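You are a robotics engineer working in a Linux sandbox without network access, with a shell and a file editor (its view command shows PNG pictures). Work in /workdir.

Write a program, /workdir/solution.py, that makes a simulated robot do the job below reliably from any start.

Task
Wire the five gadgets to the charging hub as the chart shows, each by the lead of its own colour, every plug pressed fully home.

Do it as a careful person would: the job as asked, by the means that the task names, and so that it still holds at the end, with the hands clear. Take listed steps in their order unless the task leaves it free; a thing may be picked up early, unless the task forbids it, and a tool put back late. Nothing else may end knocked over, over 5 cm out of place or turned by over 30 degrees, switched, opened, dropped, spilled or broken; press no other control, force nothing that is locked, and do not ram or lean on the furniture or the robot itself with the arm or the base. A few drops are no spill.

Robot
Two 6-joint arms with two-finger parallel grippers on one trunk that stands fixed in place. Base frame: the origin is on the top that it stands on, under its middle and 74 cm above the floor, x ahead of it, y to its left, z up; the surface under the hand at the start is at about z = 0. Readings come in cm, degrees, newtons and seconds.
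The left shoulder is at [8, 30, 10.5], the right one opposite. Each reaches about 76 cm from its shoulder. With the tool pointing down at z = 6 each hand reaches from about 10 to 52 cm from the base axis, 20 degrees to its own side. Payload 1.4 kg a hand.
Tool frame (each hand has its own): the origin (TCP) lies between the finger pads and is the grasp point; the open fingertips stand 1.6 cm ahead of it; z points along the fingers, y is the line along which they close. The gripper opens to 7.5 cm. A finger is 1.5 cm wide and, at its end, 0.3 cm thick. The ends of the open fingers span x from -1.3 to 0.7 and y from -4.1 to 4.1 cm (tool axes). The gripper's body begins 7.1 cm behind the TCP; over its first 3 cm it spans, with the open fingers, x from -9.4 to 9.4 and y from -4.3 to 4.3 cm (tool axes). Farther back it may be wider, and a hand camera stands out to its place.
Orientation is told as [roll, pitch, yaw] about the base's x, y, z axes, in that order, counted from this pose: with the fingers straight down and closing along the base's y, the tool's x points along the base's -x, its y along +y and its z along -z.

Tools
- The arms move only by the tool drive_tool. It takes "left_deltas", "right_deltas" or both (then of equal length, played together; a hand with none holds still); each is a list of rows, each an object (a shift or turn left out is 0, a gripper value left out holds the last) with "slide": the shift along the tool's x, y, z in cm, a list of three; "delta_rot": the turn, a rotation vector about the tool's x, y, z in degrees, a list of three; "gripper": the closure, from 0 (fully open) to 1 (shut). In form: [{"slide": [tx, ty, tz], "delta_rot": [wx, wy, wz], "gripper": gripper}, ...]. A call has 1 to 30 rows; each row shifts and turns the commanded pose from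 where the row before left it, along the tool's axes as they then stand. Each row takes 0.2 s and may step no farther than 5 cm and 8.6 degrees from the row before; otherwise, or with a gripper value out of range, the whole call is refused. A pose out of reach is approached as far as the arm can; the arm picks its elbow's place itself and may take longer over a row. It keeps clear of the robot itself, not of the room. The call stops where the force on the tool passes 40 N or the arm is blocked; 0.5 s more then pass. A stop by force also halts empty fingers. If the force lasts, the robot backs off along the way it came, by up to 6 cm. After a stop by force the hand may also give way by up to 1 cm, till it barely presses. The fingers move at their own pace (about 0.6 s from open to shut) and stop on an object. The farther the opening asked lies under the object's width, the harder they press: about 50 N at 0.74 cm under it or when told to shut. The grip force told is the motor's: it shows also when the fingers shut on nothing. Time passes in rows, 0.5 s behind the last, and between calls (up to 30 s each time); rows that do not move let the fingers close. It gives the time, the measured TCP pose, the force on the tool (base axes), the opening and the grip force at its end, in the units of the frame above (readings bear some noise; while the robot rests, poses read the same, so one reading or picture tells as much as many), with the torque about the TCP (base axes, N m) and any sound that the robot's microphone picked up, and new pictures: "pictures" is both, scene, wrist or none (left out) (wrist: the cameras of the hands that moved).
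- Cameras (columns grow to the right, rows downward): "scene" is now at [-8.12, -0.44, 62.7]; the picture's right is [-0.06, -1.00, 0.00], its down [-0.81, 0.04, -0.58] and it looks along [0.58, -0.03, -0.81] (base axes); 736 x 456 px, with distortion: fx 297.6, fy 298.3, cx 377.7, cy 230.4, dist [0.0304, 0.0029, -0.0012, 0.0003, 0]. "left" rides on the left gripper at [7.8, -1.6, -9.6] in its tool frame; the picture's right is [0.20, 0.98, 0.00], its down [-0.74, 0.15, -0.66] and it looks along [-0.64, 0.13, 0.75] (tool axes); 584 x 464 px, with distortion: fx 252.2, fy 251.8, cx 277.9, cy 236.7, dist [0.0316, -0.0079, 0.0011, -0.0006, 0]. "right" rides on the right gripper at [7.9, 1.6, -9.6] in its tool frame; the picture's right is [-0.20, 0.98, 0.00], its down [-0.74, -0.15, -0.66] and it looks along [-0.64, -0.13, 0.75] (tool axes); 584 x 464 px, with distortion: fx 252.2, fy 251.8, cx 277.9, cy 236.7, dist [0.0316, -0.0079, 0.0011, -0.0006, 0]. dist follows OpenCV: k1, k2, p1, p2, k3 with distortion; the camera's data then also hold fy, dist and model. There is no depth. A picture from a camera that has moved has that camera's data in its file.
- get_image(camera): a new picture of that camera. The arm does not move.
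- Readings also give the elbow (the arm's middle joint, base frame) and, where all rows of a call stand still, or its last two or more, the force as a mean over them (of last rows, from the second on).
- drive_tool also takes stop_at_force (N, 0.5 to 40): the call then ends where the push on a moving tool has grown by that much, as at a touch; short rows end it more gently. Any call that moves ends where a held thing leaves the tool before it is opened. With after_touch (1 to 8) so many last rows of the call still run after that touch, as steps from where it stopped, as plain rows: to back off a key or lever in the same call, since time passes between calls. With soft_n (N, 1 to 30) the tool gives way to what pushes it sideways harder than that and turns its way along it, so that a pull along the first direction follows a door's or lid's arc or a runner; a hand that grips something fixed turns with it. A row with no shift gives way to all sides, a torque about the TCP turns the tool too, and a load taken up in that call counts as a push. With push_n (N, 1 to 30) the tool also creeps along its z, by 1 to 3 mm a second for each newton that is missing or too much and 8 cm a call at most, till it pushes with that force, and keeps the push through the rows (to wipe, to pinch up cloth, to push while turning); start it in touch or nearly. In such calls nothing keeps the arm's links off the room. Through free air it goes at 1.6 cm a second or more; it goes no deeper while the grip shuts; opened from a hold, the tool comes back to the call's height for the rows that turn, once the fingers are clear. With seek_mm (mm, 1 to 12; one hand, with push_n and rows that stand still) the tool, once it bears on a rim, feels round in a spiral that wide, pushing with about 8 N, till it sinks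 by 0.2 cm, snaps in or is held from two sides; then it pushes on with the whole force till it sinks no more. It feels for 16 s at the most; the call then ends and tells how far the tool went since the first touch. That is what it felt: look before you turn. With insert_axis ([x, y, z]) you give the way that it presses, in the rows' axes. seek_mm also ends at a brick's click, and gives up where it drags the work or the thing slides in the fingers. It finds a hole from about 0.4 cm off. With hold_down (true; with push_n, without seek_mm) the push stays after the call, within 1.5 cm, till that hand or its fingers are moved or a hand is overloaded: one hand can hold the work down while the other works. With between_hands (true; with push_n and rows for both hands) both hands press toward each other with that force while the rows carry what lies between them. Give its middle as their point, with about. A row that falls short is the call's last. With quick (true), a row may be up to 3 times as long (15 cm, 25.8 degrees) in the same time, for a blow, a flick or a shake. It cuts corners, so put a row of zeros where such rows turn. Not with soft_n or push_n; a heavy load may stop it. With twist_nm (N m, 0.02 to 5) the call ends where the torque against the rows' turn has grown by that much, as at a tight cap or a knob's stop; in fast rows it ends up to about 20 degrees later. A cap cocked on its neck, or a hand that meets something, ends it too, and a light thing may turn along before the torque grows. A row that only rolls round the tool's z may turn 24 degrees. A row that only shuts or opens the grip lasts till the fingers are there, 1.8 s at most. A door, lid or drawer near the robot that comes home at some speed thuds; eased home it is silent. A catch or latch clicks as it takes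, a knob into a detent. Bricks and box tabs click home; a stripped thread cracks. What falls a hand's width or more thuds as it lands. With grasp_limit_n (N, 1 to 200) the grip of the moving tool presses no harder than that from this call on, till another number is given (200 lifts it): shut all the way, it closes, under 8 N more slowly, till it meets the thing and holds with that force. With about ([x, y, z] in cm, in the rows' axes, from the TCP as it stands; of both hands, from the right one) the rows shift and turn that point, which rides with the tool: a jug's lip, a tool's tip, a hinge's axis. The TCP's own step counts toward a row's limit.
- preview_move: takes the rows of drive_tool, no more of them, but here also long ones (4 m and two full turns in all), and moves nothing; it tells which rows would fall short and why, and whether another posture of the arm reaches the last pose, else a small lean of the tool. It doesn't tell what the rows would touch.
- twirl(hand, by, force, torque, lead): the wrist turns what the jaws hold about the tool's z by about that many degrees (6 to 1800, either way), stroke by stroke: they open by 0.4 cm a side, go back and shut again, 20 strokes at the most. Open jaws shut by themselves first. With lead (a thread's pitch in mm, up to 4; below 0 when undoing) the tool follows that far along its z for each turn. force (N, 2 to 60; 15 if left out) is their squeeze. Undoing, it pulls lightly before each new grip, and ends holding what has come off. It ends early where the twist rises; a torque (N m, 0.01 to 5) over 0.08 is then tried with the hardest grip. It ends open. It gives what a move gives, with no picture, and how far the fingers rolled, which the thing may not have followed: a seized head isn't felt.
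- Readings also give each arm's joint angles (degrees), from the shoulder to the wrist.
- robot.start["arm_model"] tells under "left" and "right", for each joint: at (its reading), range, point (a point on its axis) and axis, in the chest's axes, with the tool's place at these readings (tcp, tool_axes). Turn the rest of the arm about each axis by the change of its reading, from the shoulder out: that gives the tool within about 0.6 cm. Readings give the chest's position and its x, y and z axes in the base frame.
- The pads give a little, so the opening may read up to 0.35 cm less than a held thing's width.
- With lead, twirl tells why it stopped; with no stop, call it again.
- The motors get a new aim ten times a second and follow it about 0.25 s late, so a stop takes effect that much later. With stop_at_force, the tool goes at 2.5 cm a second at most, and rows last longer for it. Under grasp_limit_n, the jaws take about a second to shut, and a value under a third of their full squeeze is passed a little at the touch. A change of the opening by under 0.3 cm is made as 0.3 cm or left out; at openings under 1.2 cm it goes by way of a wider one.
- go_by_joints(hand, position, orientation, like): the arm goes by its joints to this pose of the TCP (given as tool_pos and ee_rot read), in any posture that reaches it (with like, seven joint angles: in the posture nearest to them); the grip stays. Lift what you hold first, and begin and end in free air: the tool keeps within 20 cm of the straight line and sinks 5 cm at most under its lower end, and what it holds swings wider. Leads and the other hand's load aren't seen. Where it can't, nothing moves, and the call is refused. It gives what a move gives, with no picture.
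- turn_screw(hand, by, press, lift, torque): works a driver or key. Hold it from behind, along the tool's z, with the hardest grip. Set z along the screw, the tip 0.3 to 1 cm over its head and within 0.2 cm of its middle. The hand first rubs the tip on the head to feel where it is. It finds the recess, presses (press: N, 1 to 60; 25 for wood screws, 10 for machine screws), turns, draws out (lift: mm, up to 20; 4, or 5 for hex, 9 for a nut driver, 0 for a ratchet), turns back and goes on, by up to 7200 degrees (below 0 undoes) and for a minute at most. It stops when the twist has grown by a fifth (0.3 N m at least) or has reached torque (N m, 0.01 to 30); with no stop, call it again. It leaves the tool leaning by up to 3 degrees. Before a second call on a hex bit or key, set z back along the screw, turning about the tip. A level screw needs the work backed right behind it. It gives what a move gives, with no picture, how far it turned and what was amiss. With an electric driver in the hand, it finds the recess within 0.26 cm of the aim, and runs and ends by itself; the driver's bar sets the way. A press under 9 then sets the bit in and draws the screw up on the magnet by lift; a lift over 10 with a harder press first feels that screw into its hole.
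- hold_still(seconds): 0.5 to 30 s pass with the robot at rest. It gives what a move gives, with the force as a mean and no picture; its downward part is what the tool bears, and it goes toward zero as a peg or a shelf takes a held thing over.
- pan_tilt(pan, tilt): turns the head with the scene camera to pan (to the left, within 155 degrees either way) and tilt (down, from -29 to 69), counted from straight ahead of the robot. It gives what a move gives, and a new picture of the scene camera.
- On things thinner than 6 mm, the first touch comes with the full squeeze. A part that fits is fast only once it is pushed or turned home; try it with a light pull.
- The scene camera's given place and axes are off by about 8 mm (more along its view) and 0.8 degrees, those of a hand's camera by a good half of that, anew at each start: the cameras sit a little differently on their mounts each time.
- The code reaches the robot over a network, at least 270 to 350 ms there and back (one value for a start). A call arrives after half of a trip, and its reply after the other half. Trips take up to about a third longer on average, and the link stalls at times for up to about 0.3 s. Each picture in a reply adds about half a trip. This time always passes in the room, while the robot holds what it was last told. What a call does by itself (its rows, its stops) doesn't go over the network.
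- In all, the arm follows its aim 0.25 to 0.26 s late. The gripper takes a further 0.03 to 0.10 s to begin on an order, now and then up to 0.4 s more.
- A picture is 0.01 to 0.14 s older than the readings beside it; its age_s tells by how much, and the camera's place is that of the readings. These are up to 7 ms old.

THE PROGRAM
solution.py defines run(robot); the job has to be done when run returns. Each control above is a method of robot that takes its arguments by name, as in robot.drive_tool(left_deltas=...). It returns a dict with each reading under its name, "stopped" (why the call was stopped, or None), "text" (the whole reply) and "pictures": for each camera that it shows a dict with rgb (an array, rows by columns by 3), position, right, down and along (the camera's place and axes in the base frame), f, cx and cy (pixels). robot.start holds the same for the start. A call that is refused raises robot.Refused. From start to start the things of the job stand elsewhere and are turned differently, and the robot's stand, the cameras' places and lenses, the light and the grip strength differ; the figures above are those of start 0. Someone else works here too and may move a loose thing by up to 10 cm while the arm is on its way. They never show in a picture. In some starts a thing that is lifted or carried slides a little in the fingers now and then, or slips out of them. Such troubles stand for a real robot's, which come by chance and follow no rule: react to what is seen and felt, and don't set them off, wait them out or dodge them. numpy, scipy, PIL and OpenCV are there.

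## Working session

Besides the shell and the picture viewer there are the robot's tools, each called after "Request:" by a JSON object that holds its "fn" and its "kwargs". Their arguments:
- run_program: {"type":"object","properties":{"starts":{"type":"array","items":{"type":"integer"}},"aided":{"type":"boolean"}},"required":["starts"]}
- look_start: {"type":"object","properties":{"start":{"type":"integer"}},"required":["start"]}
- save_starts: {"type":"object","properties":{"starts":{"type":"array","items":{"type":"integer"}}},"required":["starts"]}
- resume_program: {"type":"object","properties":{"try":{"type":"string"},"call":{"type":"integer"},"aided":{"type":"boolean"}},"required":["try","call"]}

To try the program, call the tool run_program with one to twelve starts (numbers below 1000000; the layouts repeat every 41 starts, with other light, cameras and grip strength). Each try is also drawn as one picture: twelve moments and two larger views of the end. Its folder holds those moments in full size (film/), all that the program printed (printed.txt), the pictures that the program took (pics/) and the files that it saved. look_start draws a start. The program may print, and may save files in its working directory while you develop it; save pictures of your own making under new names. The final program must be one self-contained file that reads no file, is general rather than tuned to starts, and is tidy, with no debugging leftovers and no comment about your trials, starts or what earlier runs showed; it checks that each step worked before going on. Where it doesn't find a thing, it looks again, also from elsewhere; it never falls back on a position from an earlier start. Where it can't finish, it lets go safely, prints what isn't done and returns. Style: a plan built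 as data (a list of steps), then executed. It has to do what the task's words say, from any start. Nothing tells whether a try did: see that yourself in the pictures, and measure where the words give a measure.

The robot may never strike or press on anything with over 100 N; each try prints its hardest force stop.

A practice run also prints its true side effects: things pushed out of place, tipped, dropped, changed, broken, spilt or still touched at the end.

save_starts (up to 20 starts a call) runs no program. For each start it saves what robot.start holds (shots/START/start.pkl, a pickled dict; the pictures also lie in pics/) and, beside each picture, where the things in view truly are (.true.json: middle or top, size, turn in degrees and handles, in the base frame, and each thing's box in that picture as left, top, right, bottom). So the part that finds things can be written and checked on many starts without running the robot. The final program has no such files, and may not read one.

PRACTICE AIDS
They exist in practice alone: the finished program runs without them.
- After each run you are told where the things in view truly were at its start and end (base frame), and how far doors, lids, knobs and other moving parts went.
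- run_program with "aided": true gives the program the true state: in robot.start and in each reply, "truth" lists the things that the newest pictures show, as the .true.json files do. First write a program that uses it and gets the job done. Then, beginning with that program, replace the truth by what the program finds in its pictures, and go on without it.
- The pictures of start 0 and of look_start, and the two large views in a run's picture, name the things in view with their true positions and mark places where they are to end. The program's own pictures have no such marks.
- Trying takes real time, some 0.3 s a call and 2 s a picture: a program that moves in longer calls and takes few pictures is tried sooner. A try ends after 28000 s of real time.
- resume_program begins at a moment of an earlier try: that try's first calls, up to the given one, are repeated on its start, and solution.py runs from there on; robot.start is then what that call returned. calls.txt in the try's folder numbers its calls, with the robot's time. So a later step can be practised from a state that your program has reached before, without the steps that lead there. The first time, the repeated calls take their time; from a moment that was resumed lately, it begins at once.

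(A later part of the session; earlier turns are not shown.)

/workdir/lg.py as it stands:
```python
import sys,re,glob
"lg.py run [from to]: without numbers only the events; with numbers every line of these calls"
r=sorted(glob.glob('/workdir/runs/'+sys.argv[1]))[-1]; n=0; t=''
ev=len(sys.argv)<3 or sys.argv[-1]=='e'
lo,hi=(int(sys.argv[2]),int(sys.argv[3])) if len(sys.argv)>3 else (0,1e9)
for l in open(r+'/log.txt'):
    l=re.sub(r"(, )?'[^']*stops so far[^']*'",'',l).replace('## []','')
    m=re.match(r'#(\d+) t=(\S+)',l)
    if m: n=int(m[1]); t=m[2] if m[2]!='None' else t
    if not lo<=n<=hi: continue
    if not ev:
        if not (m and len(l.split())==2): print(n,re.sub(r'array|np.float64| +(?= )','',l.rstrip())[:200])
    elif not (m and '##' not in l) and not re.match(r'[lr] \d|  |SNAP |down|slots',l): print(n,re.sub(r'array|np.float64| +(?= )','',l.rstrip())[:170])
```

```bash
cd /workdir && python3 lg.py 017_start0 100 900 e | cut -c1-220
```

```text
100 STEP plug the green lead into port 4
101 TAKE green hub [36.6 -5.6 39.35] right
103 close look [36.6 -5.6 39.35] [([-0.03, 0.29, -2.07], 1.0, 1.83)]
108 width 1.7 1.8
109 held [0.06 0.05] 0.79 0.85
109 face [-0.12 0.13 0.04] 0.6 [-5.63 0.15 0.28]
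110 face [0.06 0.03 0.05] 0.57 [-1.57 0.06 -0.15]
113 face [ 0.27 -0.21 0.05] 0.62 [ 0.27 -0.03 0.74]
113 touch [0. 0.18 0.74] [-3.3 -2.3 -1. ]
114 spiral [0. 0.] [0. 0.] [ 0.21 -0.05 0.2 ] [-4.3 1.1 1.1]
115 press 11 [ 0.62 -0.07 0.29] [-10.3 1. -0.5] False
116 #116 t=293.1 ## ['heard: snap']
116 press 17 [ 1.22 -0.16 0.33] [-16.4 -1.1 -1. ] True
117 eased [ 0.89 -0.02 0.25] [-2.1 -1.1 -0.6]
119 STEP plug the green lead into the mosquito trap
123 TROUBLE no arm can bring the green plug within reach
123 STEP plug the blue lead into the battery pack
124 TAKE blue gadget [34.1 34.99 78.71] left
126 close look [34.1 34.99 78.71] [([-4.37, 1.0, -5.64], 1.0, 2.09), ([-0.07, 0.08, 0.4], 1.0, 1.44)]
129 width 1.3 1.4
130 held [0.11 0.24] 0.76 0.85
130 face [ 0.46 -0.01 -0.17] 0.38 [-5.88 0.16 0.27]
131 face [-0.33 0.13 -0.01] 0.33 [-1.51 0.04 0.06]
134 face [-0.41 0.22 0.05] 0.29 [-0.44 -0.04 0.29]
134 touch [-0.44 -0.04 0.29] [-1.5 0.5 -0.9]
135 spiral [0. 0.] [0. 0.] [-0.03 0.07 -0.01] [-2.1 0.6 -0.8]
136 spiral [0. 0.] [ 0.06 -0.01] [0.07 0.1 0.13] [-2.4 0.1 0. ]
137 spiral [ 0. -0.3] [0.14 0.09] [0.09 0.09 0.12] [-4.8 0.3 1.7]
138 spiral [0. 0.3] [0.21 0.42] [ 0.06 -0.01 0.11] [-4.8 1.4 1.4]
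139 spiral [0.3 0. ] [0.21 0.27] [0.08 0.15 0.07] [-3.7 0.2 1.9]
140 spiral [-0.3 0. ] [0.08 0.33] [0.09 0.04 0.12] [-4.1 0.6 2.3]
141 spiral [ 0. -0.6] [0.36 0.42] [0.16 0.1 0.12] [-6.3 0.5 6.2]
142 press 11 [0.34 0.05 0.18] [-15.7 0.7 5.3] False
143 press 17 [0.58 0. 0.32] [-21.4 1.1 5. ] False
144 #144 t=398.2 ## ['heard: snap']
144 press 22.3 [ 0.9 -0.05 0.42] [-25.4 0.5 5.3] True
145 eased [0.57 0.01 0.19] [-3.5 0. 3.4]
147 STEP plug the blue lead into port 1
151 TAKE blue hub [29.8 33.61 61.49] left
153 close look [29.8 33.61 61.49] [([-0.18, 0.17, 4.68], 1.0, 1.87)]
156 width 1.72 1.8
157 held [0.15 0.2 ] 0.79 0.79
157 face [-0.34 0.04 0.13] 0.58 [-6. 0.45 0.21]
158 face [ 0.12 -0.07 0.07] 0.56 [-1.49 -0.07 0.06]
161 face [0.28 0.2 0.13] 0.58 [ 0.28 -0.06 0.82]
161 touch [ 0. -0.26 0.76] [-4.9 1.6 0. ]
162 spiral [0. 0.] [0. 0.] [ 0.15 -0.02 -0.09] [-1.4 0.1 -1.3]
163 press 11 [ 0.6 -0.07 -0.02] [-9. 0.5 -1.8] False
164 #164 t=457.2 ## ['heard: snap']
164 press 17 [ 1.12 -0.14 0.13] [-16.9 -0.7 -0.3] True
165 eased [ 0.82 -0.02 -0.09] [-0.4 0.3 -2.5]
167 STEP plug the white lead into port 5
171 TAKE white hub [21.08 1.11 97.51] right
173 close look [21.08 1.11 97.51] [([-0.16, 0.82, -9.78], 1.0, 2.04), ([4.38, 0.63, -13.3], 1.0, 1.78)]
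177 width 1.7 1.8
178 held [0.09 0.08] 0.6 0.84
178 face [ 0.06 -0.07 0.05] 0.65 [-5.66 0.07 0.31]
179 face [-0.15 0.29 -0.06] 0.57 [-1.71 0.02 -0.09]
182 face [ 0.34 -0.27 -0.05] 0.61 [0.18 0.03 0.72]
182 touch [-0.16 0.3 0.72] [-4.8 -1.8 -1.7]
183 spiral [0. 0.] [0. 0.] [0.16 0.05 0.28] [-2.7 -0.6 1.8]
184 press 11 [0.6 0.02 0.45] [-12.6 0.3 2.4] False
185 #185 t=518.7 ## ['heard: snap']
185 press 17 [ 1.17 -0.05 0.43] [-16.5 -0.1 0.4] True
186 eased [0.87 0.1 0.35] [-3. -0.9 0. ]
188 STEP plug the white lead into the wifi router
192 TAKE white gadget [26.41 1.87 99.55] right
194 close look [26.41 1.87 99.55] [([-0.44, 1.14, -2.17], 0.98, 1.12)]
199 width 0.82 1.4
199 TROUBLE the fingers did not close on the white plug for the gadget
202 STEP plug the red lead into the pocket radio
206 TAKE red gadget [24.04 41.19 81.67] left
208 close look [24.04 41.19 81.67] [([-4.52, 0.49, -2.61], 1.0, 1.84), ([-0.13, 0.31, 2.15], 0.96, 1.07)]
212 width 1.11 1.2
213 held [0.13 0.2 ] 0.74 0.85
213 face [0.01 0.15 0. ] 0.29 [-5.49 0.16 0.51]
213 TROUBLE the pocket radio is no longer where it was
216 STEP plug the red lead into port 3
220 TAKE red hub [19.45 41.39 87.62] left
222 close look [19.45 41.39 87.62] [([-0.14, 0.73, -0.73], 1.0, 1.65)]
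227 width 1.7 1.8
228 held [0.12 0.21] 0.69 0.75
228 face [-0.23 0.02 0.19] 0.36 [-5.42 0.14 0.64]
229 face [-0.08 0.03 0.06] 0.32 [-1.78 0.17 -0.46]
232 face [0.15 0.1 0.12] 0.41 [ 0.17 -0.06 0.84]
232 touch [ 0.03 -0.16 0.91] [-3.7 -0.1 -0.3]
233 spiral [0. 0.] [0. 0.] [ 0.13 -0.01 0.08] [-2. -1. 1.3]
234 press 11 [ 0.53 -0.08 0.17] [-10.1 0.2 0.6] False
235 press 17 [ 0.8 -0.1 0.29] [-16.1 -0.2 -0.7] False
236 #236 t=657.8 ## ['heard: snap']
236 press 27.7 [ 1.34 -0.16 0.35] [-29.2 -0.6 0.1] True
237 eased [0.89 0.07 0.08] [-2.2 1.3 -0.3]
239 STEP plug the yellow lead into the emergency lantern
242 #242 t=672.2 ## ["left hand out of reach, approached as far as the arm can: row 12 (row 12: the arm can't take that pose from this posture; short by 2.4 cm and 4.0 degree
242 TROUBLE the left arm stopped: it fell short
243 STEP plug the yellow lead into port 2
247 RELAY yellow hub [ 13.06 -11.34 88.53] [21. -5.34 0. ] right [ 0. 0. -1.]
249 close look [ 13.06 -11.34 88.53] [([0.06, 0.49, 2.49], 1.0, 1.89), ([4.85, 0.57, -9.81], 0.65, 1.5)]
254 width 1.74 1.8
263 TAKE yellow hub [19.02 -3.18 51.14] right
265 close look [19.02 -3.18 51.14] [([0.56, 0.72, 0.85], 1.0, 2.03), ([1.49, -3.99, -153.95], 0.57, 2.54)]
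270 width 1.72 1.8
271 held [ 0. -0.16] 0.76 1.0
271 face [ 0.05 -0.14 0.17] 0.35 [-5.9 -0.05 -0.21]
271 TROUBLE the hub is no longer where it was
```

View /workdir/runs/017_start0/film.png

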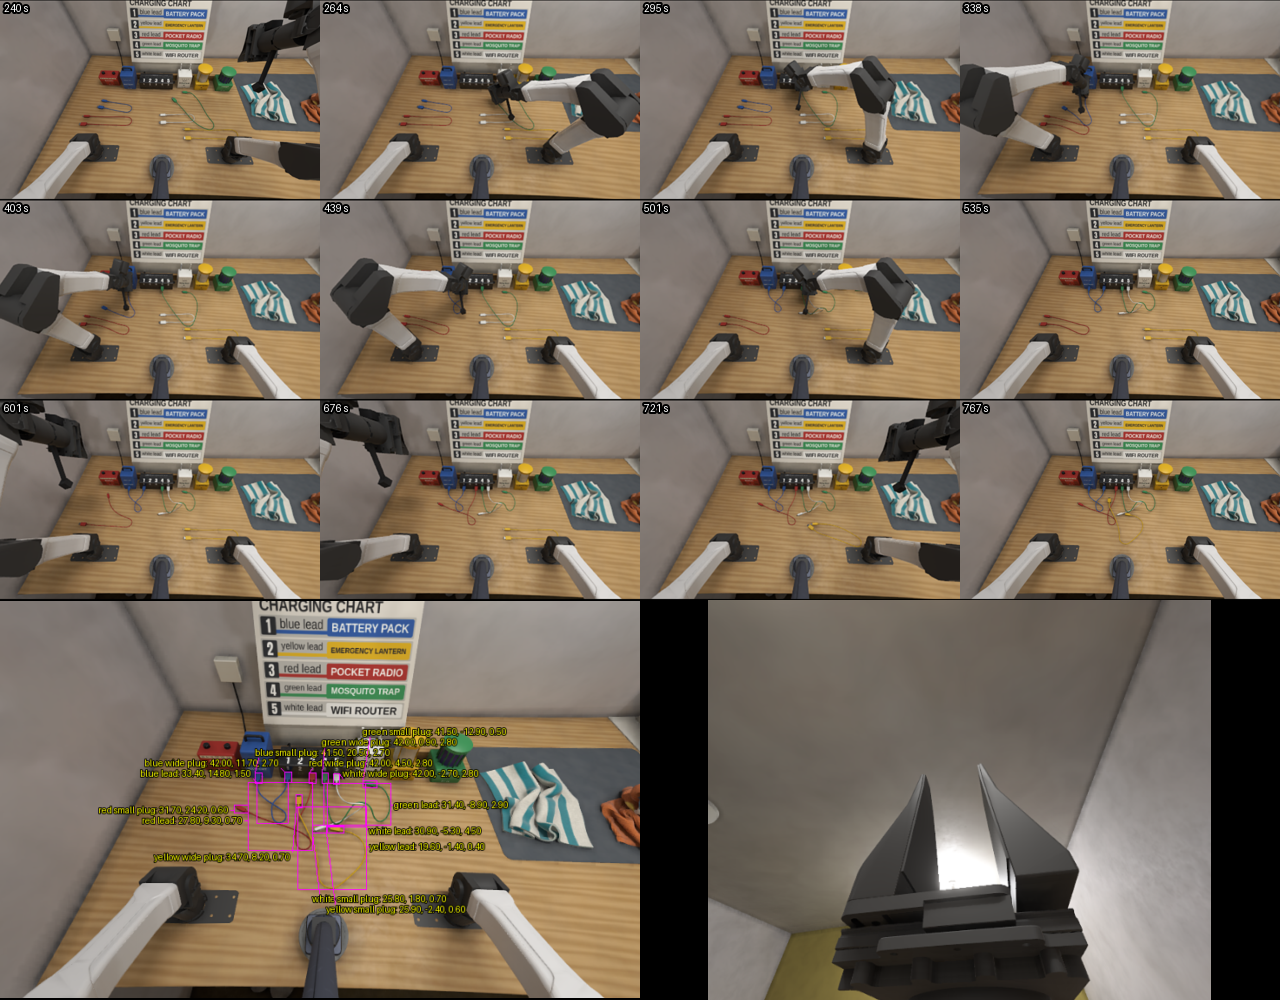

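```bash
cd /workdir && cat parts/p0_head.py parts/p1_kin.py parts/p2_view.py
```

```text
"""Wires five gadgets to a charging hub as the wall chart shows.

The head camera finds the chart, the hub, the gadgets and the plugs.  Both arms are calibrated
against what their own cameras see.  The gadgets are stood against the rail behind them, which
takes the push, and every plug is then picked up, lined up with its socket by the hand's camera
and pressed until it snaps home.  Lengths are in cm, angles in degrees, forces in newtons.
"""
import functools
import itertools
import re
from dataclasses import dataclass, replace

import cv2
import numpy as np
from PIL import Image, ImageDraw, ImageFont
from scipy.optimize import least_squares, minimize
from scipy.spatial.transform import Rotation


class Trouble(Exception):
    """A step did not work; it may be tried again after a new look."""


# ---------------------------------------------------------------- kinematics

SIDE = {"left": 1.0, "right": -1.0}
SHOULDER, UPPER_ARM, FOREARM, CRANK, WRIST = 2.0, 26.4, 24.5, 6.0, 7.4
TCP_FROM_WRIST = np.array([4.4, 0.0, 16.6])
JOINT_LOW = np.array([-145, -84, 6, -85, -85, -115.0])
JOINT_HIGH = np.array([145, 114, 170, 85, 85, 115.0])
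STIFFNESS = np.radians([8000, 8000, 8000, 1000, 1000, 1000.0])  # N cm per degree
DOWN = np.diag([-1.0, 1.0, -1.0])
UP = np.array([0.0, 0.0, 1.0])


def rx(angle):
    c, s = np.cos(np.radians(angle)), np.sin(np.radians(angle))
    return np.array([[1, 0, 0], [0, c, -s], [0, s, c]])


def ry(angle):
    c, s = np.cos(np.radians(angle)), np.sin(np.radians(angle))
    return np.array([[c, 0, s], [0, 1, 0], [-s, 0, c]])


def rz(angle):
    c, s = np.cos(np.radians(angle)), np.sin(np.radians(angle))
    return np.array([[c, -s, 0], [s, c, 0], [0, 0, 1]])


def turn(vector):
    return cv2.Rodrigues(np.radians(np.asarray(vector, float)))[0]


def turn_vector(matrix):
    return Rotation.from_matrix(matrix).as_rotvec(degrees=True)


def wrap(angle):
    return (angle + 180) % 360 - 180


def along(heading):
    return rz(heading)[:, 0]


def bearing(vector):
    return np.degrees(np.arctan2(vector[1], vector[0]))


def distance(a, b):
    """Distance on the table."""
    return np.hypot(a[0] - b[0], a[1] - b[1])


def aim(heading, tilt):
    """Tool axes with the fingers raised by tilt from straight down toward the heading."""
    return rz(heading) @ ry(-tilt) @ DOWN


def tilt_of(axes):
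    return np.degrees(np.arctan2(-axes[2, 0], -axes[2, 2]))


def arm_base(hand):
    return np.array([6.0, 30.0 * SIDE[hand], 10.5])


def arm_links(hand, q):
    """The arm's corner points from the shoulder to the wrist, and the tool's axes."""
    axes = rz(q[0])
    shoulder = arm_base(hand) + axes[:, 0] * SHOULDER
    axes = axes @ ry(q[1])
    elbow = shoulder + axes[:, 2] * UPPER_ARM
    axes = axes @ ry(q[2])
    crank = elbow - axes[:, 0] * CRANK
    forearm_end = crank + axes[:, 2] * FOREARM
    axes = axes @ ry(q[3])
    wrist = forearm_end + axes[:, 2] * WRIST
    return np.array([shoulder, elbow, crank, forearm_end, wrist]), axes @ rx(q[4]) @ rz(q[5])


def forward(hand, q):
    points, axes = arm_links(hand, q)
    return points[-1] + axes @ TCP_FROM_WRIST, axes


def inverse(hand, position, axes):
    """Joint angles for a tool pose with the wrist ahead of the arm's base, or None."""
    wrist = position - axes @ TCP_FROM_WRIST - arm_base(hand)
    swing = bearing(wrist)
    m = rz(-swing) @ axes
    pitch = (np.degrees(np.arctan2(m[0, 2], m[2, 2])) + 60) % 360 - 60
    out = np.hypot(wrist[0], wrist[1]) - SHOULDER - WRIST * np.sin(np.radians(pitch))
    up = wrist[2] - WRIST * np.cos(np.radians(pitch))
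    lower = np.hypot(FOREARM, CRANK)
    cosine = (out ** 2 + up ** 2 - UPPER_ARM ** 2 - lower ** 2) / (2 * UPPER_ARM * lower)
    if abs(cosine) > 0.97:
        return None
    bend = np.arccos(cosine)
    shoulder = np.degrees(np.arctan2(out, up) - np.arctan2(lower * np.sin(bend), UPPER_ARM + lower * cosine))
    elbow = np.degrees(bend + np.arctan2(CRANK, FOREARM))
    return np.array([swing, shoulder, elbow, pitch - shoulder - elbow,
                     np.degrees(np.arcsin(np.clip(-m[1, 2], -1, 1))), np.degrees(np.arctan2(m[1, 0], m[1, 1]))])


def read_joints(reply, hand):
    j, s = reply[hand + "_joint angles"], SIDE[hand]
    return np.array([-s * j[0], j[1], j[3], j[4], -s * (j[5] - 90), -s * j[6]])


def read_pose(reply, hand):
    axes = Rotation.from_euler("xyz", reply[hand + "_ee_rot"], degrees=True).as_matrix() @ DOWN
    return np.array(reply[hand + "_tool_pos"], float), axes


class ArmModel:
    """Maps an arm's joint readings to where its tool and its camera truly are."""

    # joint zeros, camera turn, camera shift, base shift, base tilt
    SPREAD = np.array([2.0] * 3 + [3.0] * 3 + [0.4] * 3 + [0.3] * 3 + [0.8] * 3 + [0.7] * 2)

    def __init__(self, hand, start):
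        self.hand = hand
        self.errors = np.zeros(len(self.SPREAD))
        position, axes = read_pose(start, hand)
        view = View(start["pictures"][hand])
        self.mount = axes.T @ (view.position - position), axes.T @ view.axes

    def base(self):
        tilt = turn([*self.errors[15:17], 0])
        return arm_base(self.hand) + self.errors[12:15] - tilt @ arm_base(self.hand), tilt

    def tool(self, q):
        shift, tilt = self.base()
        position, axes = forward(self.hand, q + self.errors[:6])
        return shift + tilt @ position, tilt @ axes

    def links(self, q):
        shift, tilt = self.base()
        points, axes = arm_links(self.hand, q + self.errors[:6])
        return shift + points @ tilt.T, tilt @ axes

    def camera_in_tool(self):
        return self.mount[0] + self.errors[9:12], turn(self.errors[6:9]) @ self.mount[1]

    def camera(self, q):
        position, axes = self.tool(q)
        offset, camera_axes = self.camera_in_tool()
        return position + axes @ offset, axes @ camera_axes

    def joints(self, position, axes):
        """The readings at which the tool truly has this pose, or None if it is out of reach."""
        shift, tilt = self.base()
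        q = inverse(self.hand, tilt.T @ (position - shift), tilt.T @ axes)
        if q is None:
            return None
        q = q - self.errors[:6]
        return q if (q > JOINT_LOW).all() and (q < JOINT_HIGH).all() else None

    def lead_for_force(self, q, force, point):
        """How far each joint must be told beyond q to push with this force at this point of the tool."""
        poses = [self.tool(q + nudge) for nudge in np.vstack([np.zeros(6), 0.01 * np.eye(6)])]
        places = np.array([position + axes @ point for position, axes in poses])
        return (places[1:] - places[0]) @ force / np.radians(0.01) / STIFFNESS


class HeadModel:
    """Corrects the given place of the head camera for how it sits on its mount."""

    SPREAD = np.array([0.7] * 3 + [0.6, 0.6, 1.0])

    def __init__(self):
        self.errors = np.zeros(len(self.SPREAD))

    def camera(self, picture):
        view = View(picture)
        return view.position + view.axes @ self.errors[3:], view.axes @ turn(self.errors[:3])


# ---------------------------------------------------------------- cameras and calibration

class View:
    """A picture with the place it was taken from."""

    def __init__(self, picture, pose=None):
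        self.picture = picture
        self.rgb = np.ascontiguousarray(picture["rgb"])
        self.lens = np.array([[picture["f"], 0, picture["cx"]],
                              [0, picture.get("fy", picture["f"]), picture["cy"]], [0, 0, 1.0]])
        self.dist = np.array(picture.get("dist", [0] * 5), float)
        if pose is None:
            u, _, v = np.linalg.svd(np.array([picture["right"], picture["down"], picture["along"]], float).T)
            pose = np.array(picture["position"], float), u @ v
        self.position, self.axes = pose

    def project(self, points):
        local = (points - self.position) @ self.axes
        depth = np.maximum(local[..., 2], 1e-3)
        x, y = np.clip(local[..., 0] / depth, -3, 3), np.clip(local[..., 1] / depth, -3, 3)
        k1, k2, p1, p2, k3 = self.dist
        r = np.minimum(x * x + y * y, 3.0)
        gain = 1 + r * (k1 + r * (k2 + r * k3))
        u = x * gain + 2 * p1 * x * y + p2 * (r + 2 * x * x)
        v = y * gain + 2 * p2 * x * y + p1 * (r + 2 * y * y)
        pixels = np.stack([self.lens[0, 0] * u + self.lens[0, 2], self.lens[1, 1] * v + self.lens[1, 2]], -1)
        return np.where(local[..., 2:] > 1.0, pixels, -1000.0)

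    def local_rays(self, pixels):
        flat = cv2.undistortPoints(np.array(pixels, float).reshape(-1, 1, 2), self.lens, self.dist)[:, 0]
        rays = np.c_[flat, np.ones(len(flat))]
        return rays / np.linalg.norm(rays, axis=1, keepdims=True)

    def on_level(self, pixels, height):
        """Where the rays through these pixels cross a level plane."""
        rays = self.local_rays(pixels) @ self.axes.T
        return self.position + rays * ((height - self.position[2]) / np.minimum(rays[:, 2:], -1e-3))

    def sample(self, points, image=None, outside=0):
        """The picture (or a map laid over it) at a grid of points."""
        pixels = self.project(points).astype(np.float32)
        return cv2.remap(self.rgb if image is None else image, pixels, None, cv2.INTER_LINEAR,
                         borderMode=cv2.BORDER_CONSTANT, borderValue=(outside,) * 4)

    def shows(self, points, border=0):
        pixels = self.project(points)
        return ((pixels >= border) & (pixels < np.array(self.rgb.shape[1::-1]) - border)).all(-1)


def plane_grid(origin, across, down, across_steps, down_steps):
    return origin + across_steps[None, :, None] * across + down_steps[:, None, None] * down


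def matched_rays(views):
    """Features seen in two views: the two view numbers and the two rays in camera axes."""
    sift = cv2.SIFT_create(nfeatures=1500, contrastThreshold=0.012, enable_precise_upscale=True)
    features = []
    for view in views:
        grey = cv2.normalize(cv2.cvtColor(view.rgb, cv2.COLOR_RGB2GRAY), None, 0, 255, cv2.NORM_MINMAX)
        points, marks = sift.detectAndCompute(grey, None)
        marks = np.sqrt(marks / marks.sum(1, keepdims=True))
        features.append((view.local_rays([p.pt for p in points]), marks))
    found = []
    for a, b in itertools.combinations(range(len(views)), 2):
        likeness = features[a][1] @ features[b][1].T
        rows = np.arange(len(likeness))
        best = likeness.argmax(1)
        first = likeness[rows, best]
        mutual = likeness.argmax(0)[best] == rows
        likeness[rows, best] = 0
        keep = mutual & (1 - first < 0.6 * (1 - likeness.max(1)))
        ray_a, ray_b = features[a][0][keep], features[b][0][best[keep]]
        miss = epipolar_miss(ray_a @ views[a].axes.T, ray_b @ views[b].axes.T, views[b].position - views[a].position)
        keep = (abs(miss) < 9) & (np.linalg.norm(ray_a - ray_b, axis=1) > 0.02)  # the hand's own fingers stand still
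        if keep.sum() < 12:
            continue
        ray_a, ray_b = ray_a[keep], ray_b[keep]
        _, agree = cv2.findEssentialMat(ray_a[:, :2] / ray_a[:, 2:], ray_b[:, :2] / ray_b[:, 2:], np.eye(3),
                                        cv2.RANSAC, 0.99, 0.005)
        if agree is not None and agree.sum() >= 10:
            keep = agree[:, 0] > 0
            found.append(np.c_[np.full((keep.sum(), 2), (a, b)), ray_a[keep], ray_b[keep]])
    if not found:
        raise Trouble("the cameras have nothing in common to calibrate by")
    found = np.vstack(found)
    return found[:, 0].astype(int), found[:, 1].astype(int), found[:, 2:5], found[:, 5:]


def epipolar_miss(ray_a, ray_b, baseline):
    """The angle by which two rays miss each other."""
    baseline = baseline / np.maximum(np.linalg.norm(baseline, axis=-1, keepdims=True), 1e-6)
    normal_a, normal_b = np.cross(baseline, ray_a), np.cross(baseline, ray_b)
    return np.degrees((normal_a * ray_b).sum(1) / np.sqrt((normal_a ** 2 + normal_b ** 2).sum(1) + 1e-6))


def crossing_points(place_a, ray_a, place_b, ray_b):
    cosine = (ray_a * ray_b).sum(1)
    baseline = place_b - place_a
    reach = ((baseline * ray_a).sum(1) - cosine * (baseline * ray_b).sum(1)) / (1 - cosine ** 2 + 1e-9)
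    return place_a + ray_a * reach[:, None]


def find_table(points):
    """Picks out the points of the lowest well-filled plane near z = 0."""
    near = (abs(points[:, 2]) < 4) & (points[:, 0] > 5) & (points[:, 0] < 70)
    best, best_score = near, -np.inf
    for slope in itertools.product(np.arange(-0.04, 0.041, 0.005), repeat=2):
        height = points[near, 2] - points[near, :2] @ slope
        counts, edges = np.histogram(height, np.arange(-8, 8, 0.1))
        score = np.convolve(counts, [1, 2, 3, 3, 2, 1, 0, -1, -2, -2, -2], "full")[2:2 + len(counts)]
        if score.max() > best_score:
            best_score = score.max()
            best = near & (abs(points[:, 2] - points[:, :2] @ slope - edges[score.argmax()]) < 0.5)
    return best


def calibrate(shots):
    """Fits the errors of the models so that all pictures agree and the table lies at z = 0.

    Each shot is (model, what the model needs to place the camera, picture).
    """
    models = list(dict.fromkeys(model for model, _, _ in shots))
    starts = np.cumsum([0] + [len(model.SPREAD) for model in models])
    play = [[0.02] * 6 if isinstance(model, HeadModel) else [0.2] * 3 + [0.07] * 3 for model, _, _ in shots]
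    spread = np.concatenate([model.SPREAD for model in models] + play)
    a, b, local_a, local_b = matched_rays([View(picture, model.camera(at)) for model, at, picture in shots])

    def model_poses(values):
        for model, start in zip(models, starts):
            model.errors = values[start:start + len(model.SPREAD)].copy()
        poses = [model.camera(at) for model, at, _ in shots]
        return np.array([pose[0] for pose in poses]), np.array([pose[1] for pose in poses])

    def pose_slopes(values):
        places, axes = model_poses(values)
        slopes = np.c_[np.zeros((6 * len(shots), starts[-1])), np.eye(6 * len(shots))]
        for k in range(starts[-1]):
            new_places, new_axes = model_poses(values + 1e-3 * np.eye(len(values))[k])
            slopes[:, k] = np.c_[turn_vector(new_axes @ axes.transpose(0, 2, 1)), new_places - places].ravel() / 1e-3
        return slopes

    def sight_lines(values):
        places, axes = model_poses(values)
        loose = values[starts[-1]:].reshape(-1, 6)
        places, axes = places + loose[:, 3:], Rotation.from_rotvec(loose[:, :3], degrees=True).as_matrix() @ axes
        return [places[a], np.einsum("nij,nj->ni", axes[a], local_a), places[b], np.einsum("nij,nj->ni", axes[b], local_b)]

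    def misses(lines):
        return np.stack([epipolar_miss(lines[1], lines[3], lines[2] - lines[0]), crossing_points(*lines)[:, 2]])

    values = np.zeros(len(spread))
    on_table = np.zeros(len(a), bool)
    columns = np.c_[6 * a[:, None] + np.arange(6), 6 * b[:, None] + np.arange(6)]
    for step, width in enumerate([3, 2, 1, 0.6, 0.3, 0.2, 0.15, 0.15, 0.15, 0.12, 0.12, 0.12, 0.12]):
        lines = sight_lines(values)
        miss = misses(lines)
        points = crossing_points(*lines)
        blur = np.radians(0.12) * np.linalg.norm(points - lines[0], axis=1) / np.linalg.norm(
            np.cross(lines[1], lines[3]), axis=1) + 0.05
        if step == 7:
            sharp = (abs(miss[0]) < 0.3) & (blur < 0.4)
            on_table[sharp] = find_table(points[sharp])
        slopes = []
        for end, k in itertools.product((0, 2), range(6)):
            moved = list(lines)
            if k < 3:
                moved[end + 1] = lines[end + 1] @ turn(1e-3 * np.eye(3)[k]).T
            else:
                moved[end] = lines[end] + 1e-3 * np.eye(3)[k - 3]
            slopes.append((misses(moved) - miss) / 1e-3)
        slopes = np.stack(slopes, -1)
        weight = np.stack([0.3 / (width ** 2 + miss[0] ** 2),
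                           0.3 * on_table / (blur ** 2 + (miss[1] ** 2 if step > 7 else 0))])
        normal, pull = np.zeros((6 * len(shots),) * 2), np.zeros(6 * len(shots))
        np.add.at(normal, (columns[:, :, None], columns[:, None, :]), np.einsum("kn,kni,knj->nij", weight, slopes, slopes))
        np.add.at(pull, columns, np.einsum("kn,kni->ni", weight * miss, slopes))
        chain = pose_slopes(values)
        values = values - np.linalg.solve(chain.T @ normal @ chain + np.diag(spread ** -2.0),
                                          chain.T @ pull + values / spread ** 2)
    good = abs(misses(sight_lines(values))[0]) < 0.25
    calibrate.debug = values[starts[-1]:].reshape(-1, 6), np.bincount(np.r_[a[good], b[good]], minlength=len(shots)), points, on_table, good  #DEV
    return np.bincount(np.r_[a[good], b[good]], minlength=len(shots))
```

```bash
cd /workdir && cat parts/p3_things.py parts/p4_faces.py
```

```text
# ---------------------------------------------------------------- the things and how they look

def block(x0, x1, width, z0, z1):
    return np.array(list(itertools.product((x0, x1), (-width / 2, width / 2), (z0, z1))), float)


def drum(radius, z0, z1):
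    return np.array([radius * along(a) + z * UP for a in range(0, 360, 30) for z in (z0, z1)])


@dataclass(frozen=True)
class Face:
    """A printed side of a thing.  Its marks are (text, y, height on the side, width, height, ink)."""
    origin: tuple
    up: tuple
    width: float
    marks: tuple  # ink is above 0 if lighter than the ground, below 0 if darker


@dataclass(frozen=True)
class Body:
    """A thing with sockets.  Its x runs from the face, through its middle, to its back."""
    name: str
    depth: float
    width: float
    height: float
    solids: tuple  # the parts that have its colour
    socket: str
    lettering: tuple
    socket_ys: tuple = (0.0,)

    @property
    def face(self):
        sockets = tuple((text, y, SOCKET_HEIGHT, *look) for y in self.socket_ys for text, *look in SOCKET_MARKS[self.socket])
        return Face((-self.depth / 2, 0, 0), (0, 0, 1), self.width, self.lettering + sockets)


@dataclass(frozen=True)
class PlugShape:
    """A plug.  Its x runs toward the metal tip and is 0 at the front of the handle."""
    width: float
    height: float
    length: float
    tip: float
    tip_width: float


SOCKET_HEIGHT = 2.8
RAIL_HEIGHT = 4.0
PORT_OFFSETS = {1: 7.2, 2: 3.6, 3: 0.0, 4: -3.6, 5: -7.2}
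SOCKET_MARKS = {"wide": (("box", 1.5, 0.75, 0.5), ("box", 1.32, 0.57, 0.0)),
                "flat": (("box", 1.1, 0.5, 0.4), ("box", 0.88, 0.32, -0.7)),
                "round": (("dot", 0.8, 0.8, 0.4), ("dot", 0.58, 0.58, -0.7))}
PLUGS = {"wide": PlugShape(1.8, 1.0, 2.7, 0.9, 1.2),
         "flat": PlugShape(1.4, 0.9, 2.7, 0.7, 0.8),
         "round": PlugShape(1.2, 1.1, 2.7, 1.0, 0.55)}
HUB = Body("hub", 7.8, 19.6, 5.8, (block(-3.9, 3.9, 19.6, 0, 5.8),), "wide",
           tuple((str(n), y, 4.8, 0.6 if n == 1 else 0.95, 1.65, 1) for n, y in PORT_OFFSETS.items()),
           tuple(PORT_OFFSETS.values()))
HUB_TOP = Face((0, 0, HUB.height), (1, 0, 0), HUB.width,
               (("USB CHARGING HUB  60 W", 0, 2.4, 13.7, 0.8, 0.8),
                *((str(n), y, -1.7, 1.0 if n == 1 else 1.5, 2.8, 1) for n, y in PORT_OFFSETS.items())))
GADGETS = {
    "red": Body("pocket radio", 6.0, 11.0, 8.5, (block(-3, 3, 11, 0, 7.5),), "round",
                (("RADIO", 0, 4.68, 4.83, 1.12, 1), ("5V IN", 0, 1.17, 2.4, 0.75, 1), ("box", 0, 6.47, 9.28, 1.0, 0.8),
                 *(("box", y, 1.2 + 0.5 * k, 2.4, 0.18, -0.6) for y in (-3.5, 3.5) for k in range(7)))),
    "blue": Body("battery pack", 8.5, 7.2, 13.8, (block(-4.25, 4.25, 7.2, 0, 11.2),), "flat",
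                 (("BATTERY", 0, 4.68, 5.55, 0.92, 1), ("5V IN", 0, 1.17, 2.4, 0.75, 1), ("40000 mAh", 0, 8.17, 4.2, 0.62, 0.7))),
    "white": Body("wifi router", 6.5, 8.0, 14.5, (block(-3.25, 3.25, 8, 0, 9.7),), "flat",
                  (("ROUTER", 0, 4.67, 6.08, 1.08, -1), ("5V IN", 0, 1.17, 2.4, 0.75, -0.7), ("WIFI", 0, 6.67, 2.62, 0.92, -0.7),
                   *(("dot", y, 8.02, 0.43, 0.43, -0.8) for y in (1.53, 0.42, -0.71, -1.83)))),
    "yellow": Body("emergency lantern", 8.2, 8.2, 15.0, (block(-4.1, 4.1, 8.2, 0, 5.8), drum(3.9, 13.2, 14.4)), "round",
                   (("LANTERN", 0, 4.66, 6.25, 0.92, -1), ("5V IN", 0, 1.17, 2.4, 0.75, -0.7))),
    "green": Body("mosquito trap", 8.8, 8.8, 13.5, (block(-4.4, 4.4, 8.8, 0, 5.8), drum(3.9, 11.7, 12.9)), "flat",
                  (("TRAP", 0, 4.67, 4.35, 1.15, 1), ("5V IN", 0, 1.17, 2.4, 0.75, 1)))}

WOOD = np.array([0.8, 0.56])  # the table's green and blue as shares of its red
# Colours as multiples of the table's own colour, which cancels the light and the camera's cast.
TINTS = {"red": (0.8, 0.33, 0.44), "blue": (0.28, 0.55, 1.35), "green": (0.45, 1.05, 0.97),
         "yellow": (1.3, 1.3, 0.55), "white": (1.2, 1.42, 1.92)}


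def placed(points, pose):
    return points @ rz(pose[2]).T + [pose[0], pose[1], 0]


def ramp(value, low, high):
    return np.clip((value - low) / (high - low), 0, 1)


def shares_against(relative):
    light = relative.mean(2)
    chroma = (relative - light[..., None]) / (light[..., None] + 0.03)
    shares = {}
    for colour, tint in TINTS.items():
        direction = np.array(tint, np.float32) / np.float32(np.mean(tint)) - 1
        size = np.linalg.norm(direction)
        toward = chroma @ (direction / size)
        aside = np.sqrt(np.maximum((chroma ** 2).sum(2) - toward ** 2, 0))
        shares[colour] = ramp(toward - 1.7 * np.maximum(aside - 0.04, 0), 0, size) * ramp(light, 0.12, 0.25)
    strong = np.max([shares[colour] for colour in TINTS if colour != "white"], 0)
    shares["grey"] = shares["white"] * (1 - ramp(shares["blue"], 0.5, 0.75))
    shares["white"] = shares["grey"] * ramp(relative[..., 0], 0.45, 0.75)
    shares["bright white"] = shares["grey"] * ramp(relative[..., 0], 0.85, 1.05)
    brown = np.maximum(chroma[..., 0] - chroma[..., 2], 0)
    shares["dark"] = (1 - ramp(light + brown, 0.5, 0.65)) * (1 - ramp(strong, 0.4, 0.7))
    return {name: share.astype(np.float32) for name, share in shares.items()}


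def colour_shares(view, centre, radius):
    """For each colour, how much of it every pixel holds.  The table round the centre is the reference."""
    steps = np.linspace(-radius, radius, 70)
    grid = plane_grid(np.array([centre[0], centre[1], 0]), along(0), along(90), steps, steps)
    table = view.sample(grid)[view.shows(grid, 2)].astype(np.float32)
    table = table[(abs(table[:, 1:] - table[:, :1] * WOOD) < table[:, :1] * [0.12, 0.17]).all(1) & (table[:, 0] > 55)]
    if len(table) < 20:
        raise Trouble("the table is not in the picture")
    relative = view.rgb / np.median(table, axis=0)
    smooth = cv2.blur(relative, (3, 3))
    bare = (np.ptp(smooth, axis=2) < 0.16 * smooth.mean(2)) & (smooth.mean(2) > 0.45)
    bare = cv2.erode(bare.astype(np.float32), np.ones((5, 5)))
    nearby = (cv2.GaussianBlur(relative * bare[..., None], (0, 0), 14) + 0.05) / (
        cv2.GaussianBlur(bare, (0, 0), 14)[..., None] + 0.05)
    return shares_against(relative / nearby)


def evidence(shares, colour):
    """+1 where a pixel has the colour, -1 where it shows bare table, 0 where something else may hide it."""
    other = np.max([shares[name] for name in (*TINTS, "dark") if name != colour], 0)
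    own = ramp(shares[colour], 0.3, 0.7) if colour in ("white", "blue") else ramp(shares[colour], 0.2, 0.55)
    return own - (1 - own) * (1 - ramp(other, 0.35, 0.7))


def covered(view, solids, grow=0):
    """The pixels that these convex solids cover."""
    mask = np.zeros(view.rgb.shape[:2], np.uint8)
    for solid in solids:
        pixels = view.project(solid)
        pixels = pixels[pixels[:, 0] > -999]
        if len(pixels) > 2:
            cv2.fillConvexPoly(mask, cv2.convexHull(np.round(pixels).astype(np.int32)), 1)
    return cv2.dilate(mask, np.ones((2 * grow + 1,) * 2, np.uint8)) > 0


class Outline:
    """Sums a map over the outline of a convex solid, smoothly in the solid's place."""

    STEPS = (np.arange(24) + 0.5) / 24

    def __init__(self, view, values):
        self.view = view
        self.rows = np.cumsum(values, 1, dtype=np.float32) - values / 2

    def total(self, solid):
        corners = cv2.convexHull(self.view.project(solid).astype(np.float32))[:, 0]
        edges = np.roll(corners, -1, 0) - corners
        points = (corners[:, None] + edges[:, None] * self.STEPS[:, None]).astype(np.float32)
        sums = cv2.remap(self.rows, points, None, cv2.INTER_LINEAR, borderMode=cv2.BORDER_REPLICATE)
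        return float(sums.mean(1) @ edges[:, 1])


def best_fit(score, start, steps, rounds=120):
    start = np.array(start, float)
    result = minimize(lambda x: -score(x), start, method="Nelder-Mead",
                      options={"initial_simplex": np.vstack([start, start + np.diag(steps)]), "maxfev": rounds})
    return result.x, -result.fun


def fit_outlines(parts, pose, steps):
    """The pose on the table at which the parts, each (Outline, solid), cover most of their colours."""
    return best_fit(lambda p: sum(outline.total(placed(solid, p)) for outline, solid in parts), pose, steps)


def area(view, solid):
    return cv2.contourArea(cv2.convexHull(view.project(solid).astype(np.float32)))


def find_body(view, values, body, x_range, y_range):
    """The pose of the hub or a gadget in a head view, or None."""
    xs, ys = np.arange(*x_range), np.arange(*y_range)
    inner = np.vstack([solid.mean(0) + (solid - solid.mean(0)) * k for solid in body.solids for k in (0.4, 0.8)])
    score = np.mean([view.sample(plane_grid(point, along(0), along(90), xs, ys), values) for point in inner], 0)
    row, column = np.unravel_index(score.argmax(), score.shape)
    outline = Outline(view, values)
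    parts = [(outline, solid) for solid in body.solids]
    if body is HUB:
        place, total = best_fit(lambda p: outline.total(placed(body.solids[0], (*p, 0))), (xs[column], ys[row]), (1, 1))
        pose = np.r_[place, 0.0]
    else:
        pose, total = max((fit_outlines(parts, (xs[column], ys[row], h), (1, 1, 8)) for h in (-25, 0, 25)),
                          key=lambda fit: fit[1])
        if abs(body.depth - body.width) < 0.5:
            pose[2] = (pose[2] + 45) % 90 - 45
    return pose if total > 0.25 * sum(area(view, placed(solid, pose)) for solid in body.solids) else None


def plug_solids(shape):
    """Handle and metal tip of a plug that lies on the table."""
    middle = shape.height / 2
    return (block(-shape.length, 0, shape.width - 0.1, 0.08, shape.height - 0.03),
            block(0.15, shape.tip, shape.tip_width, middle - 0.2, middle + 0.2))


def plug_kernel(cell):
    """Answers to a plug's handle in a map from above: filled, and bare on either side."""
    steps = np.arange(-round(3 / cell), round(3 / cell) + 1) * cell
    x, y = np.meshgrid(abs(steps), abs(steps))
    handle = (x < 1.3) & (y < 0.6)
    beside = (x < 2.2) & (y > 1.3) & (y < 1.9)
    return handle / handle.sum() - 0.8 * beside / beside.sum()


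@dataclass
class Sighting:
    """A plug as one picture shows it."""
    pose: np.ndarray
    quality: float  # about 1 for a clear plug with a lead behind it
    breadth: float  # the width of its handle

    @property
    def middle(self):
        return self.pose[:2] - 1.35 * along(self.pose[2])[:2]


def lead_behind(view, own, middle, heading):
    """How plainly a lead runs back from a handle with this middle and heading."""
    steps = np.arange(0.6, 2.9, 0.25)
    lines = np.array([[middle - 1.9 * along(heading) - step * along(heading + bend) + rise * step * UP for step in steps]
                      for bend in range(-30, 31, 6) for rise in (-0.1, 0.2)])
    return np.sort(view.sample(lines, own), 1)[:, :6].mean(1).max()


def find_plugs(view, shares, colour, shape, hidden, x_range, y_range, cell, count):
    """The likeliest plugs of one colour that lie on the table, best first."""
    own = np.where(hidden, np.float32(0), shares[colour])
    xs, ys = np.arange(*x_range, cell), np.arange(*y_range, cell)
    above = view.sample(plane_grid(0.6 * UP, along(0), along(90), xs, ys),
                        np.minimum(own, shares["bright white"]) if colour == "white" else own)
    kernel = plug_kernel(cell).astype(np.float32)
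    centre = (len(kernel) - 1) / 2
    headings = np.arange(0, 180, 15)
    scores = np.array([cv2.filter2D(above, -1, cv2.warpAffine(
        kernel, cv2.getRotationMatrix2D((centre, centre), -float(h), 1), kernel.shape)) for h in headings])
    best = scores.max(0)
    metal = Outline(view, shares["grey"] - 0.4 - (own if colour != "white" else 0))
    handle, tip = plug_solids(shape)
    found = []
    for _ in range(count):
        row, column = np.unravel_index(best.argmax(), best.shape)
        strength = best[row, column]
        if strength < 0.2:
            break
        cv2.circle(best, (int(column), int(row)), int(1.5 / cell), 0, -1)
        middle = np.array([xs[column], ys[row], 0.5])
        heading = headings[scores[:, row, column].argmax()]
        heading = max((heading, heading + 180), key=lambda h: lead_behind(view, own, middle, h))
        level = max(np.percentile(view.sample(plane_grid(
            middle, along(heading), along(heading + 90), np.linspace(-1, 1, 9), np.linspace(-0.4, 0.4, 5)), own), 50), 0.3)
        filled = np.minimum(own / level, 1)
        coloured = Outline(view, np.where(hidden, -0.3, 2 * filled - 1))
        pose, total = fit_outlines([(coloured, handle), (metal, tip)],
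                                   (*(middle + 1.35 * along(heading))[:2], heading), (0.3, 0.3, 8))
        middle = placed(np.array([-1.35, 0, 0.5]), pose)
        section = view.sample(plane_grid(middle, along(pose[2]), along(pose[2] + 90),
                                         np.linspace(-0.8, 0.8, 9), np.arange(-1.6, 1.65, 0.1)), own / level)
        quality = (min(total / area(view, placed(handle, pose)) / 0.6, 1) * min(strength / 0.4, 1)
                   * (0.5 + 0.5 * min(lead_behind(view, own, middle, pose[2]) / 0.2, 1)))
        sighting = Sighting(np.array([*pose[:2], wrap(pose[2])]), quality, 0.1 * np.median(section.sum(0)) * level ** 0.5)
        if all(distance(sighting.middle, other.middle) > 1.1 for other in found):
            found.append(sighting)
    return sorted(found, key=lambda sighting: -sighting.quality)


def find_wall(view, shares, hub):
    """The y at which the table ends on the left, or at which the view does."""
    ys = np.arange(hub[1] + 25, hub[1] + 70, 0.5)
    grid = plane_grid(np.zeros(3), along(90), along(0), ys, np.arange(15.0, 70))
    bare = (view.sample(grid, np.max(list(shares.values()), 0), outside=1) < 0.3).mean(0)
    return ys[bare > 0.2].max() if (bare > 0.2).any() else ys[0]


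def read_chart(view, shares, hub):
    """The port of each colour: the chart has one row a port, each with a bar in the lead's colour."""
    grid = plane_grid(np.array([hub[0] + HUB.depth, hub[1], 0]), along(90), ry(30) @ UP,
                      np.arange(45, -45, -0.25), np.arange(55, 3, -0.25))
    bars = {}
    for colour in ("red", "blue", "green", "yellow"):
        filled = cv2.blur(view.sample(grid, np.maximum(evidence(shares, colour), 0)), (90, 15))[:-28]
        if filled.max() < 0.15:
            return None
        bars[colour] = np.unravel_index(filled.argmax(), filled.shape)
    order = sorted(bars, key=bars.get)
    rows, columns = np.array([bars[colour] for colour in order]).T
    gaps = np.diff(rows)
    if np.ptp(columns) > 25 or gaps.min() < 12:
        return None
    if gaps.max() > 1.5 * gaps.min():
        order.insert(gaps.argmax() + 1, "white")
    else:  # the white row is the first or the last: it is where one more number tag stands
        grey = cv2.GaussianBlur(view.sample(grid).mean(2).astype(np.float32), (0, 0), 2)
        middle = int(np.median(columns))

        def tag_strip(row):
            return cv2.getRectSubPix(grey, (60, 21), (middle - 105.0, float(row)))

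        usual = np.mean([tag_strip(row) for row in rows], 0)
        above, below = (cv2.matchTemplate(tag_strip(row), usual, cv2.TM_CCOEFF_NORMED).item()
                        for row in (rows[0] - gaps.mean(), rows[-1] + gaps.mean()))
        order.insert(0 if above > below else 4, "white")
    return {colour: port for port, colour in enumerate(order, 1)}


def body_hull(body, pose):
    return placed(block(-body.depth / 2, body.depth / 2, body.width, 0, body.height), pose)


def rail_x(hub):
    return hub[0] + HUB.depth / 2


def find_gadget(view, shares, colour, hub):
    values = evidence(shares, colour)
    rail = block(rail_x(hub), rail_x(hub) + 1, 100, 0, RAIL_HEIGHT) + [0, hub[1], 0]
    values[covered(view, [rail]) & (values < 0)] = 0
    rows, columns = np.mgrid[:values.shape[0], :values.shape[1]]
    floor = view.on_level(np.c_[columns.ravel(), rows.ravel()], 0).reshape(*values.shape, 3)
    if colour == "white":  # the chart's stand and the walls are white as well
        values[(floor[..., 0] > rail_x(hub) + 4) | (abs(floor[..., 1] - hub[1]) > 46)] = 0
    return find_body(view, values, GADGETS[colour], (hub[0] - 24, hub[0] + (5 if colour == "white" else 22)),
                     (hub[1] - 56, hub[1] + 48))



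# ---------------------------------------------------------------- measuring finely

CELL = 0.07  # the size of a pixel in the map of a face


def stencil(text):
    if text == "box":
        return np.ones((40, 40), np.float32)
    image = Image.new("L", (1400, 120))
    if text == "dot":
        ImageDraw.Draw(image).ellipse((10, 10, 90, 90), 255)
    else:
        ImageDraw.Draw(image).text((10, 10), text, 255, ImageFont.load_default(80), stroke_width=2)
    return np.asarray(image.crop(image.getbbox()), np.float32) / 255


def face_steps(face, more_across=0.0, more_down=0.0):
    """The y of each column and the height of each row in the map of a face."""
    top = max(z + height / 2 for _, _, z, _, height, _ in face.marks) + 0.15
    bottom = min(z - height / 2 for _, _, z, _, height, _ in face.marks) - 0.25
    columns, rows = round((face.width / 2 - 0.45) / CELL) + round(more_across / CELL), round(more_down / CELL)
    return -CELL * np.arange(-columns, columns + 1), top - CELL * np.arange(-rows, round((top - bottom) / CELL) + rows)


@functools.cache
def face_ink(face):
    ys, zs = face_steps(face)
    fine = np.zeros((5 * len(zs), 5 * len(ys)), np.float32)
    for text, y, z, width, height, ink in face.marks:
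        left, top, columns, rows = np.round(np.array(
            [ys[0] + CELL / 2 - y - width / 2, zs[0] + CELL / 2 - z - height / 2, width, height]) * 5 / CELL).astype(int)
        patch = fine[top:top + rows, left:left + columns]
        patch += (ink - patch) * cv2.resize(stencil(text), (columns, rows), interpolation=cv2.INTER_AREA)
    return cv2.resize(fine, (len(ys), len(zs)), interpolation=cv2.INTER_AREA)


def face_match(view, hidden, face, pose, across, down):
    """How well the face fits the picture for each shift from this pose: rows downward, columns to the right."""
    origin = placed(np.array(face.origin), pose)
    grid = plane_grid(origin, along(pose[2] + 90), rz(pose[2]) @ face.up, *face_steps(face, across, down))
    grey = view.sample(grid, cv2.cvtColor(view.rgb, cv2.COLOR_RGB2GRAY))
    ground = cv2.medianBlur(grey, 51 if face is HUB_TOP else 31).astype(np.float32)
    marks = np.clip((grey - ground) / (ground + 40), -0.45, 0.6) * view.sample(grid, (~hidden).astype(np.float32))
    pixel = np.linalg.norm(origin - view.position) / view.lens[0, 0]
    ink = cv2.GaussianBlur(face_ink(face), (0, 0), 0.8 * pixel / CELL)
    ink -= ink.mean()
    energy = cv2.matchTemplate(marks * marks, np.ones_like(ink), cv2.TM_CCORR) + 1e-3 * ink.size
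    return cv2.matchTemplate(marks, ink, cv2.TM_CCORR) / np.sqrt(energy * (ink * ink).sum())


def peak(values):
    """How far from the middle of a row of cells it peaks."""
    k = np.clip(values.argmax(), 1, len(values) - 2)
    a, b, c = values[k - 1:k + 2]
    return CELL * (k + np.clip(0.5 * (a - c) / min(a - 2 * b + c, -1e-9), -1, 1) - (len(values) - 1) / 2)


def face_shift(looks, face, pose, across, down):
    """How far within its plane a face lies from its supposed place in some (view, hidden) looks, and how well it fits."""
    matches = np.array([face_match(*look, face, pose, across, down) for look in looks])
    total = (np.maximum(matches, 0) ** 2).sum(0)
    row, column = np.unravel_index(total.argmax(), total.shape)
    shift = -peak(total[row]) * along(90) - peak(total[:, column]) * np.array(face.up)
    return rz(pose[2]) @ shift, matches[:, row, column].max()


def locate(view, hidden, body, pose):
    """The pose near this one at which a gadget's face best fits a picture from above, and how well it fits."""
    def fits(values):
        trial = np.array([*(pose + values[0] * along(pose[2]))[:2], pose[2] + values[1]])
        trial[:2] += body.depth / 2 * (along(trial[2]) - along(pose[2]))[:2]
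        return trial, face_match(view, hidden, body.face, trial, 2.0, 0)[0]

    def score(values):
        return fits(values)[1].max()

    start = max(itertools.product(np.arange(-1.75, 1.8, 0.35), (0, -7, 7, -14, 14)), key=score)
    found, match = fits(best_fit(score, start, (0.2, 3), 40)[0])
    found[:2] -= peak(match) * along(found[2] + 90)[:2]
    return found, match.max()


def find_face(view, hidden, body, pose):
    """How far the face of the hub or a gadget lies from its supposed place in a picture from close by, and the fit."""
    def at_depth(depth):
        back = depth * along(pose[2])
        shift, fit = face_shift([(view, hidden)], body.face, pose + back, 1.4, 0.9)
        return back + shift, fit

    depths = np.arange(-1.2, 1.3, 0.3)
    fits = np.array([at_depth(depth)[1] for depth in depths])
    return at_depth(peak(fits - 0.02 * depths ** 2) * 0.3 / CELL)


def find_held(view, shares, colour, shape, pose):
    """Corrects the place of a plug in the hand by the lower half of its handle's rear; also gives the fit.

    The top is no guide: seen at so flat an angle it mirrors the room.
    """
    place, axes = pose

    def solid(shift, margin=0.0):
        half, bottom = shape.width / 2 - 0.03 + margin, 0.03 - shape.height / 2 - margin
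        return place + (np.r_[0, shift] + block(-shape.length, 0.7 - shape.length, 2 * half, bottom, 0.1)) @ axes.T

    own = shares[colour]
    level = max(np.percentile(own[covered(view, [solid(np.zeros(2), 0.2)])], 80), 0.25)
    outline = Outline(view, 2 * ramp(own, 0.25 * level, 0.75 * level).astype(np.float32) - 1)

    def score(shift):
        inner, outer = solid(shift), solid(shift, 0.25)
        return (2 * outline.total(inner) - outline.total(outer)) / area(view, outer) - 0.02 * ((shift / [0.3, 0.5]) ** 2).sum()

    shift, fit = max((best_fit(score, (0, z), (0.1, 0.1), 60) for z in (0, -0.4, 0.4)), key=lambda fit: fit[1])
    note("held", shift, round(fit, 2), round(level, 2))  #DEV
    return place + axes[:, 1:] @ shift, fit
```

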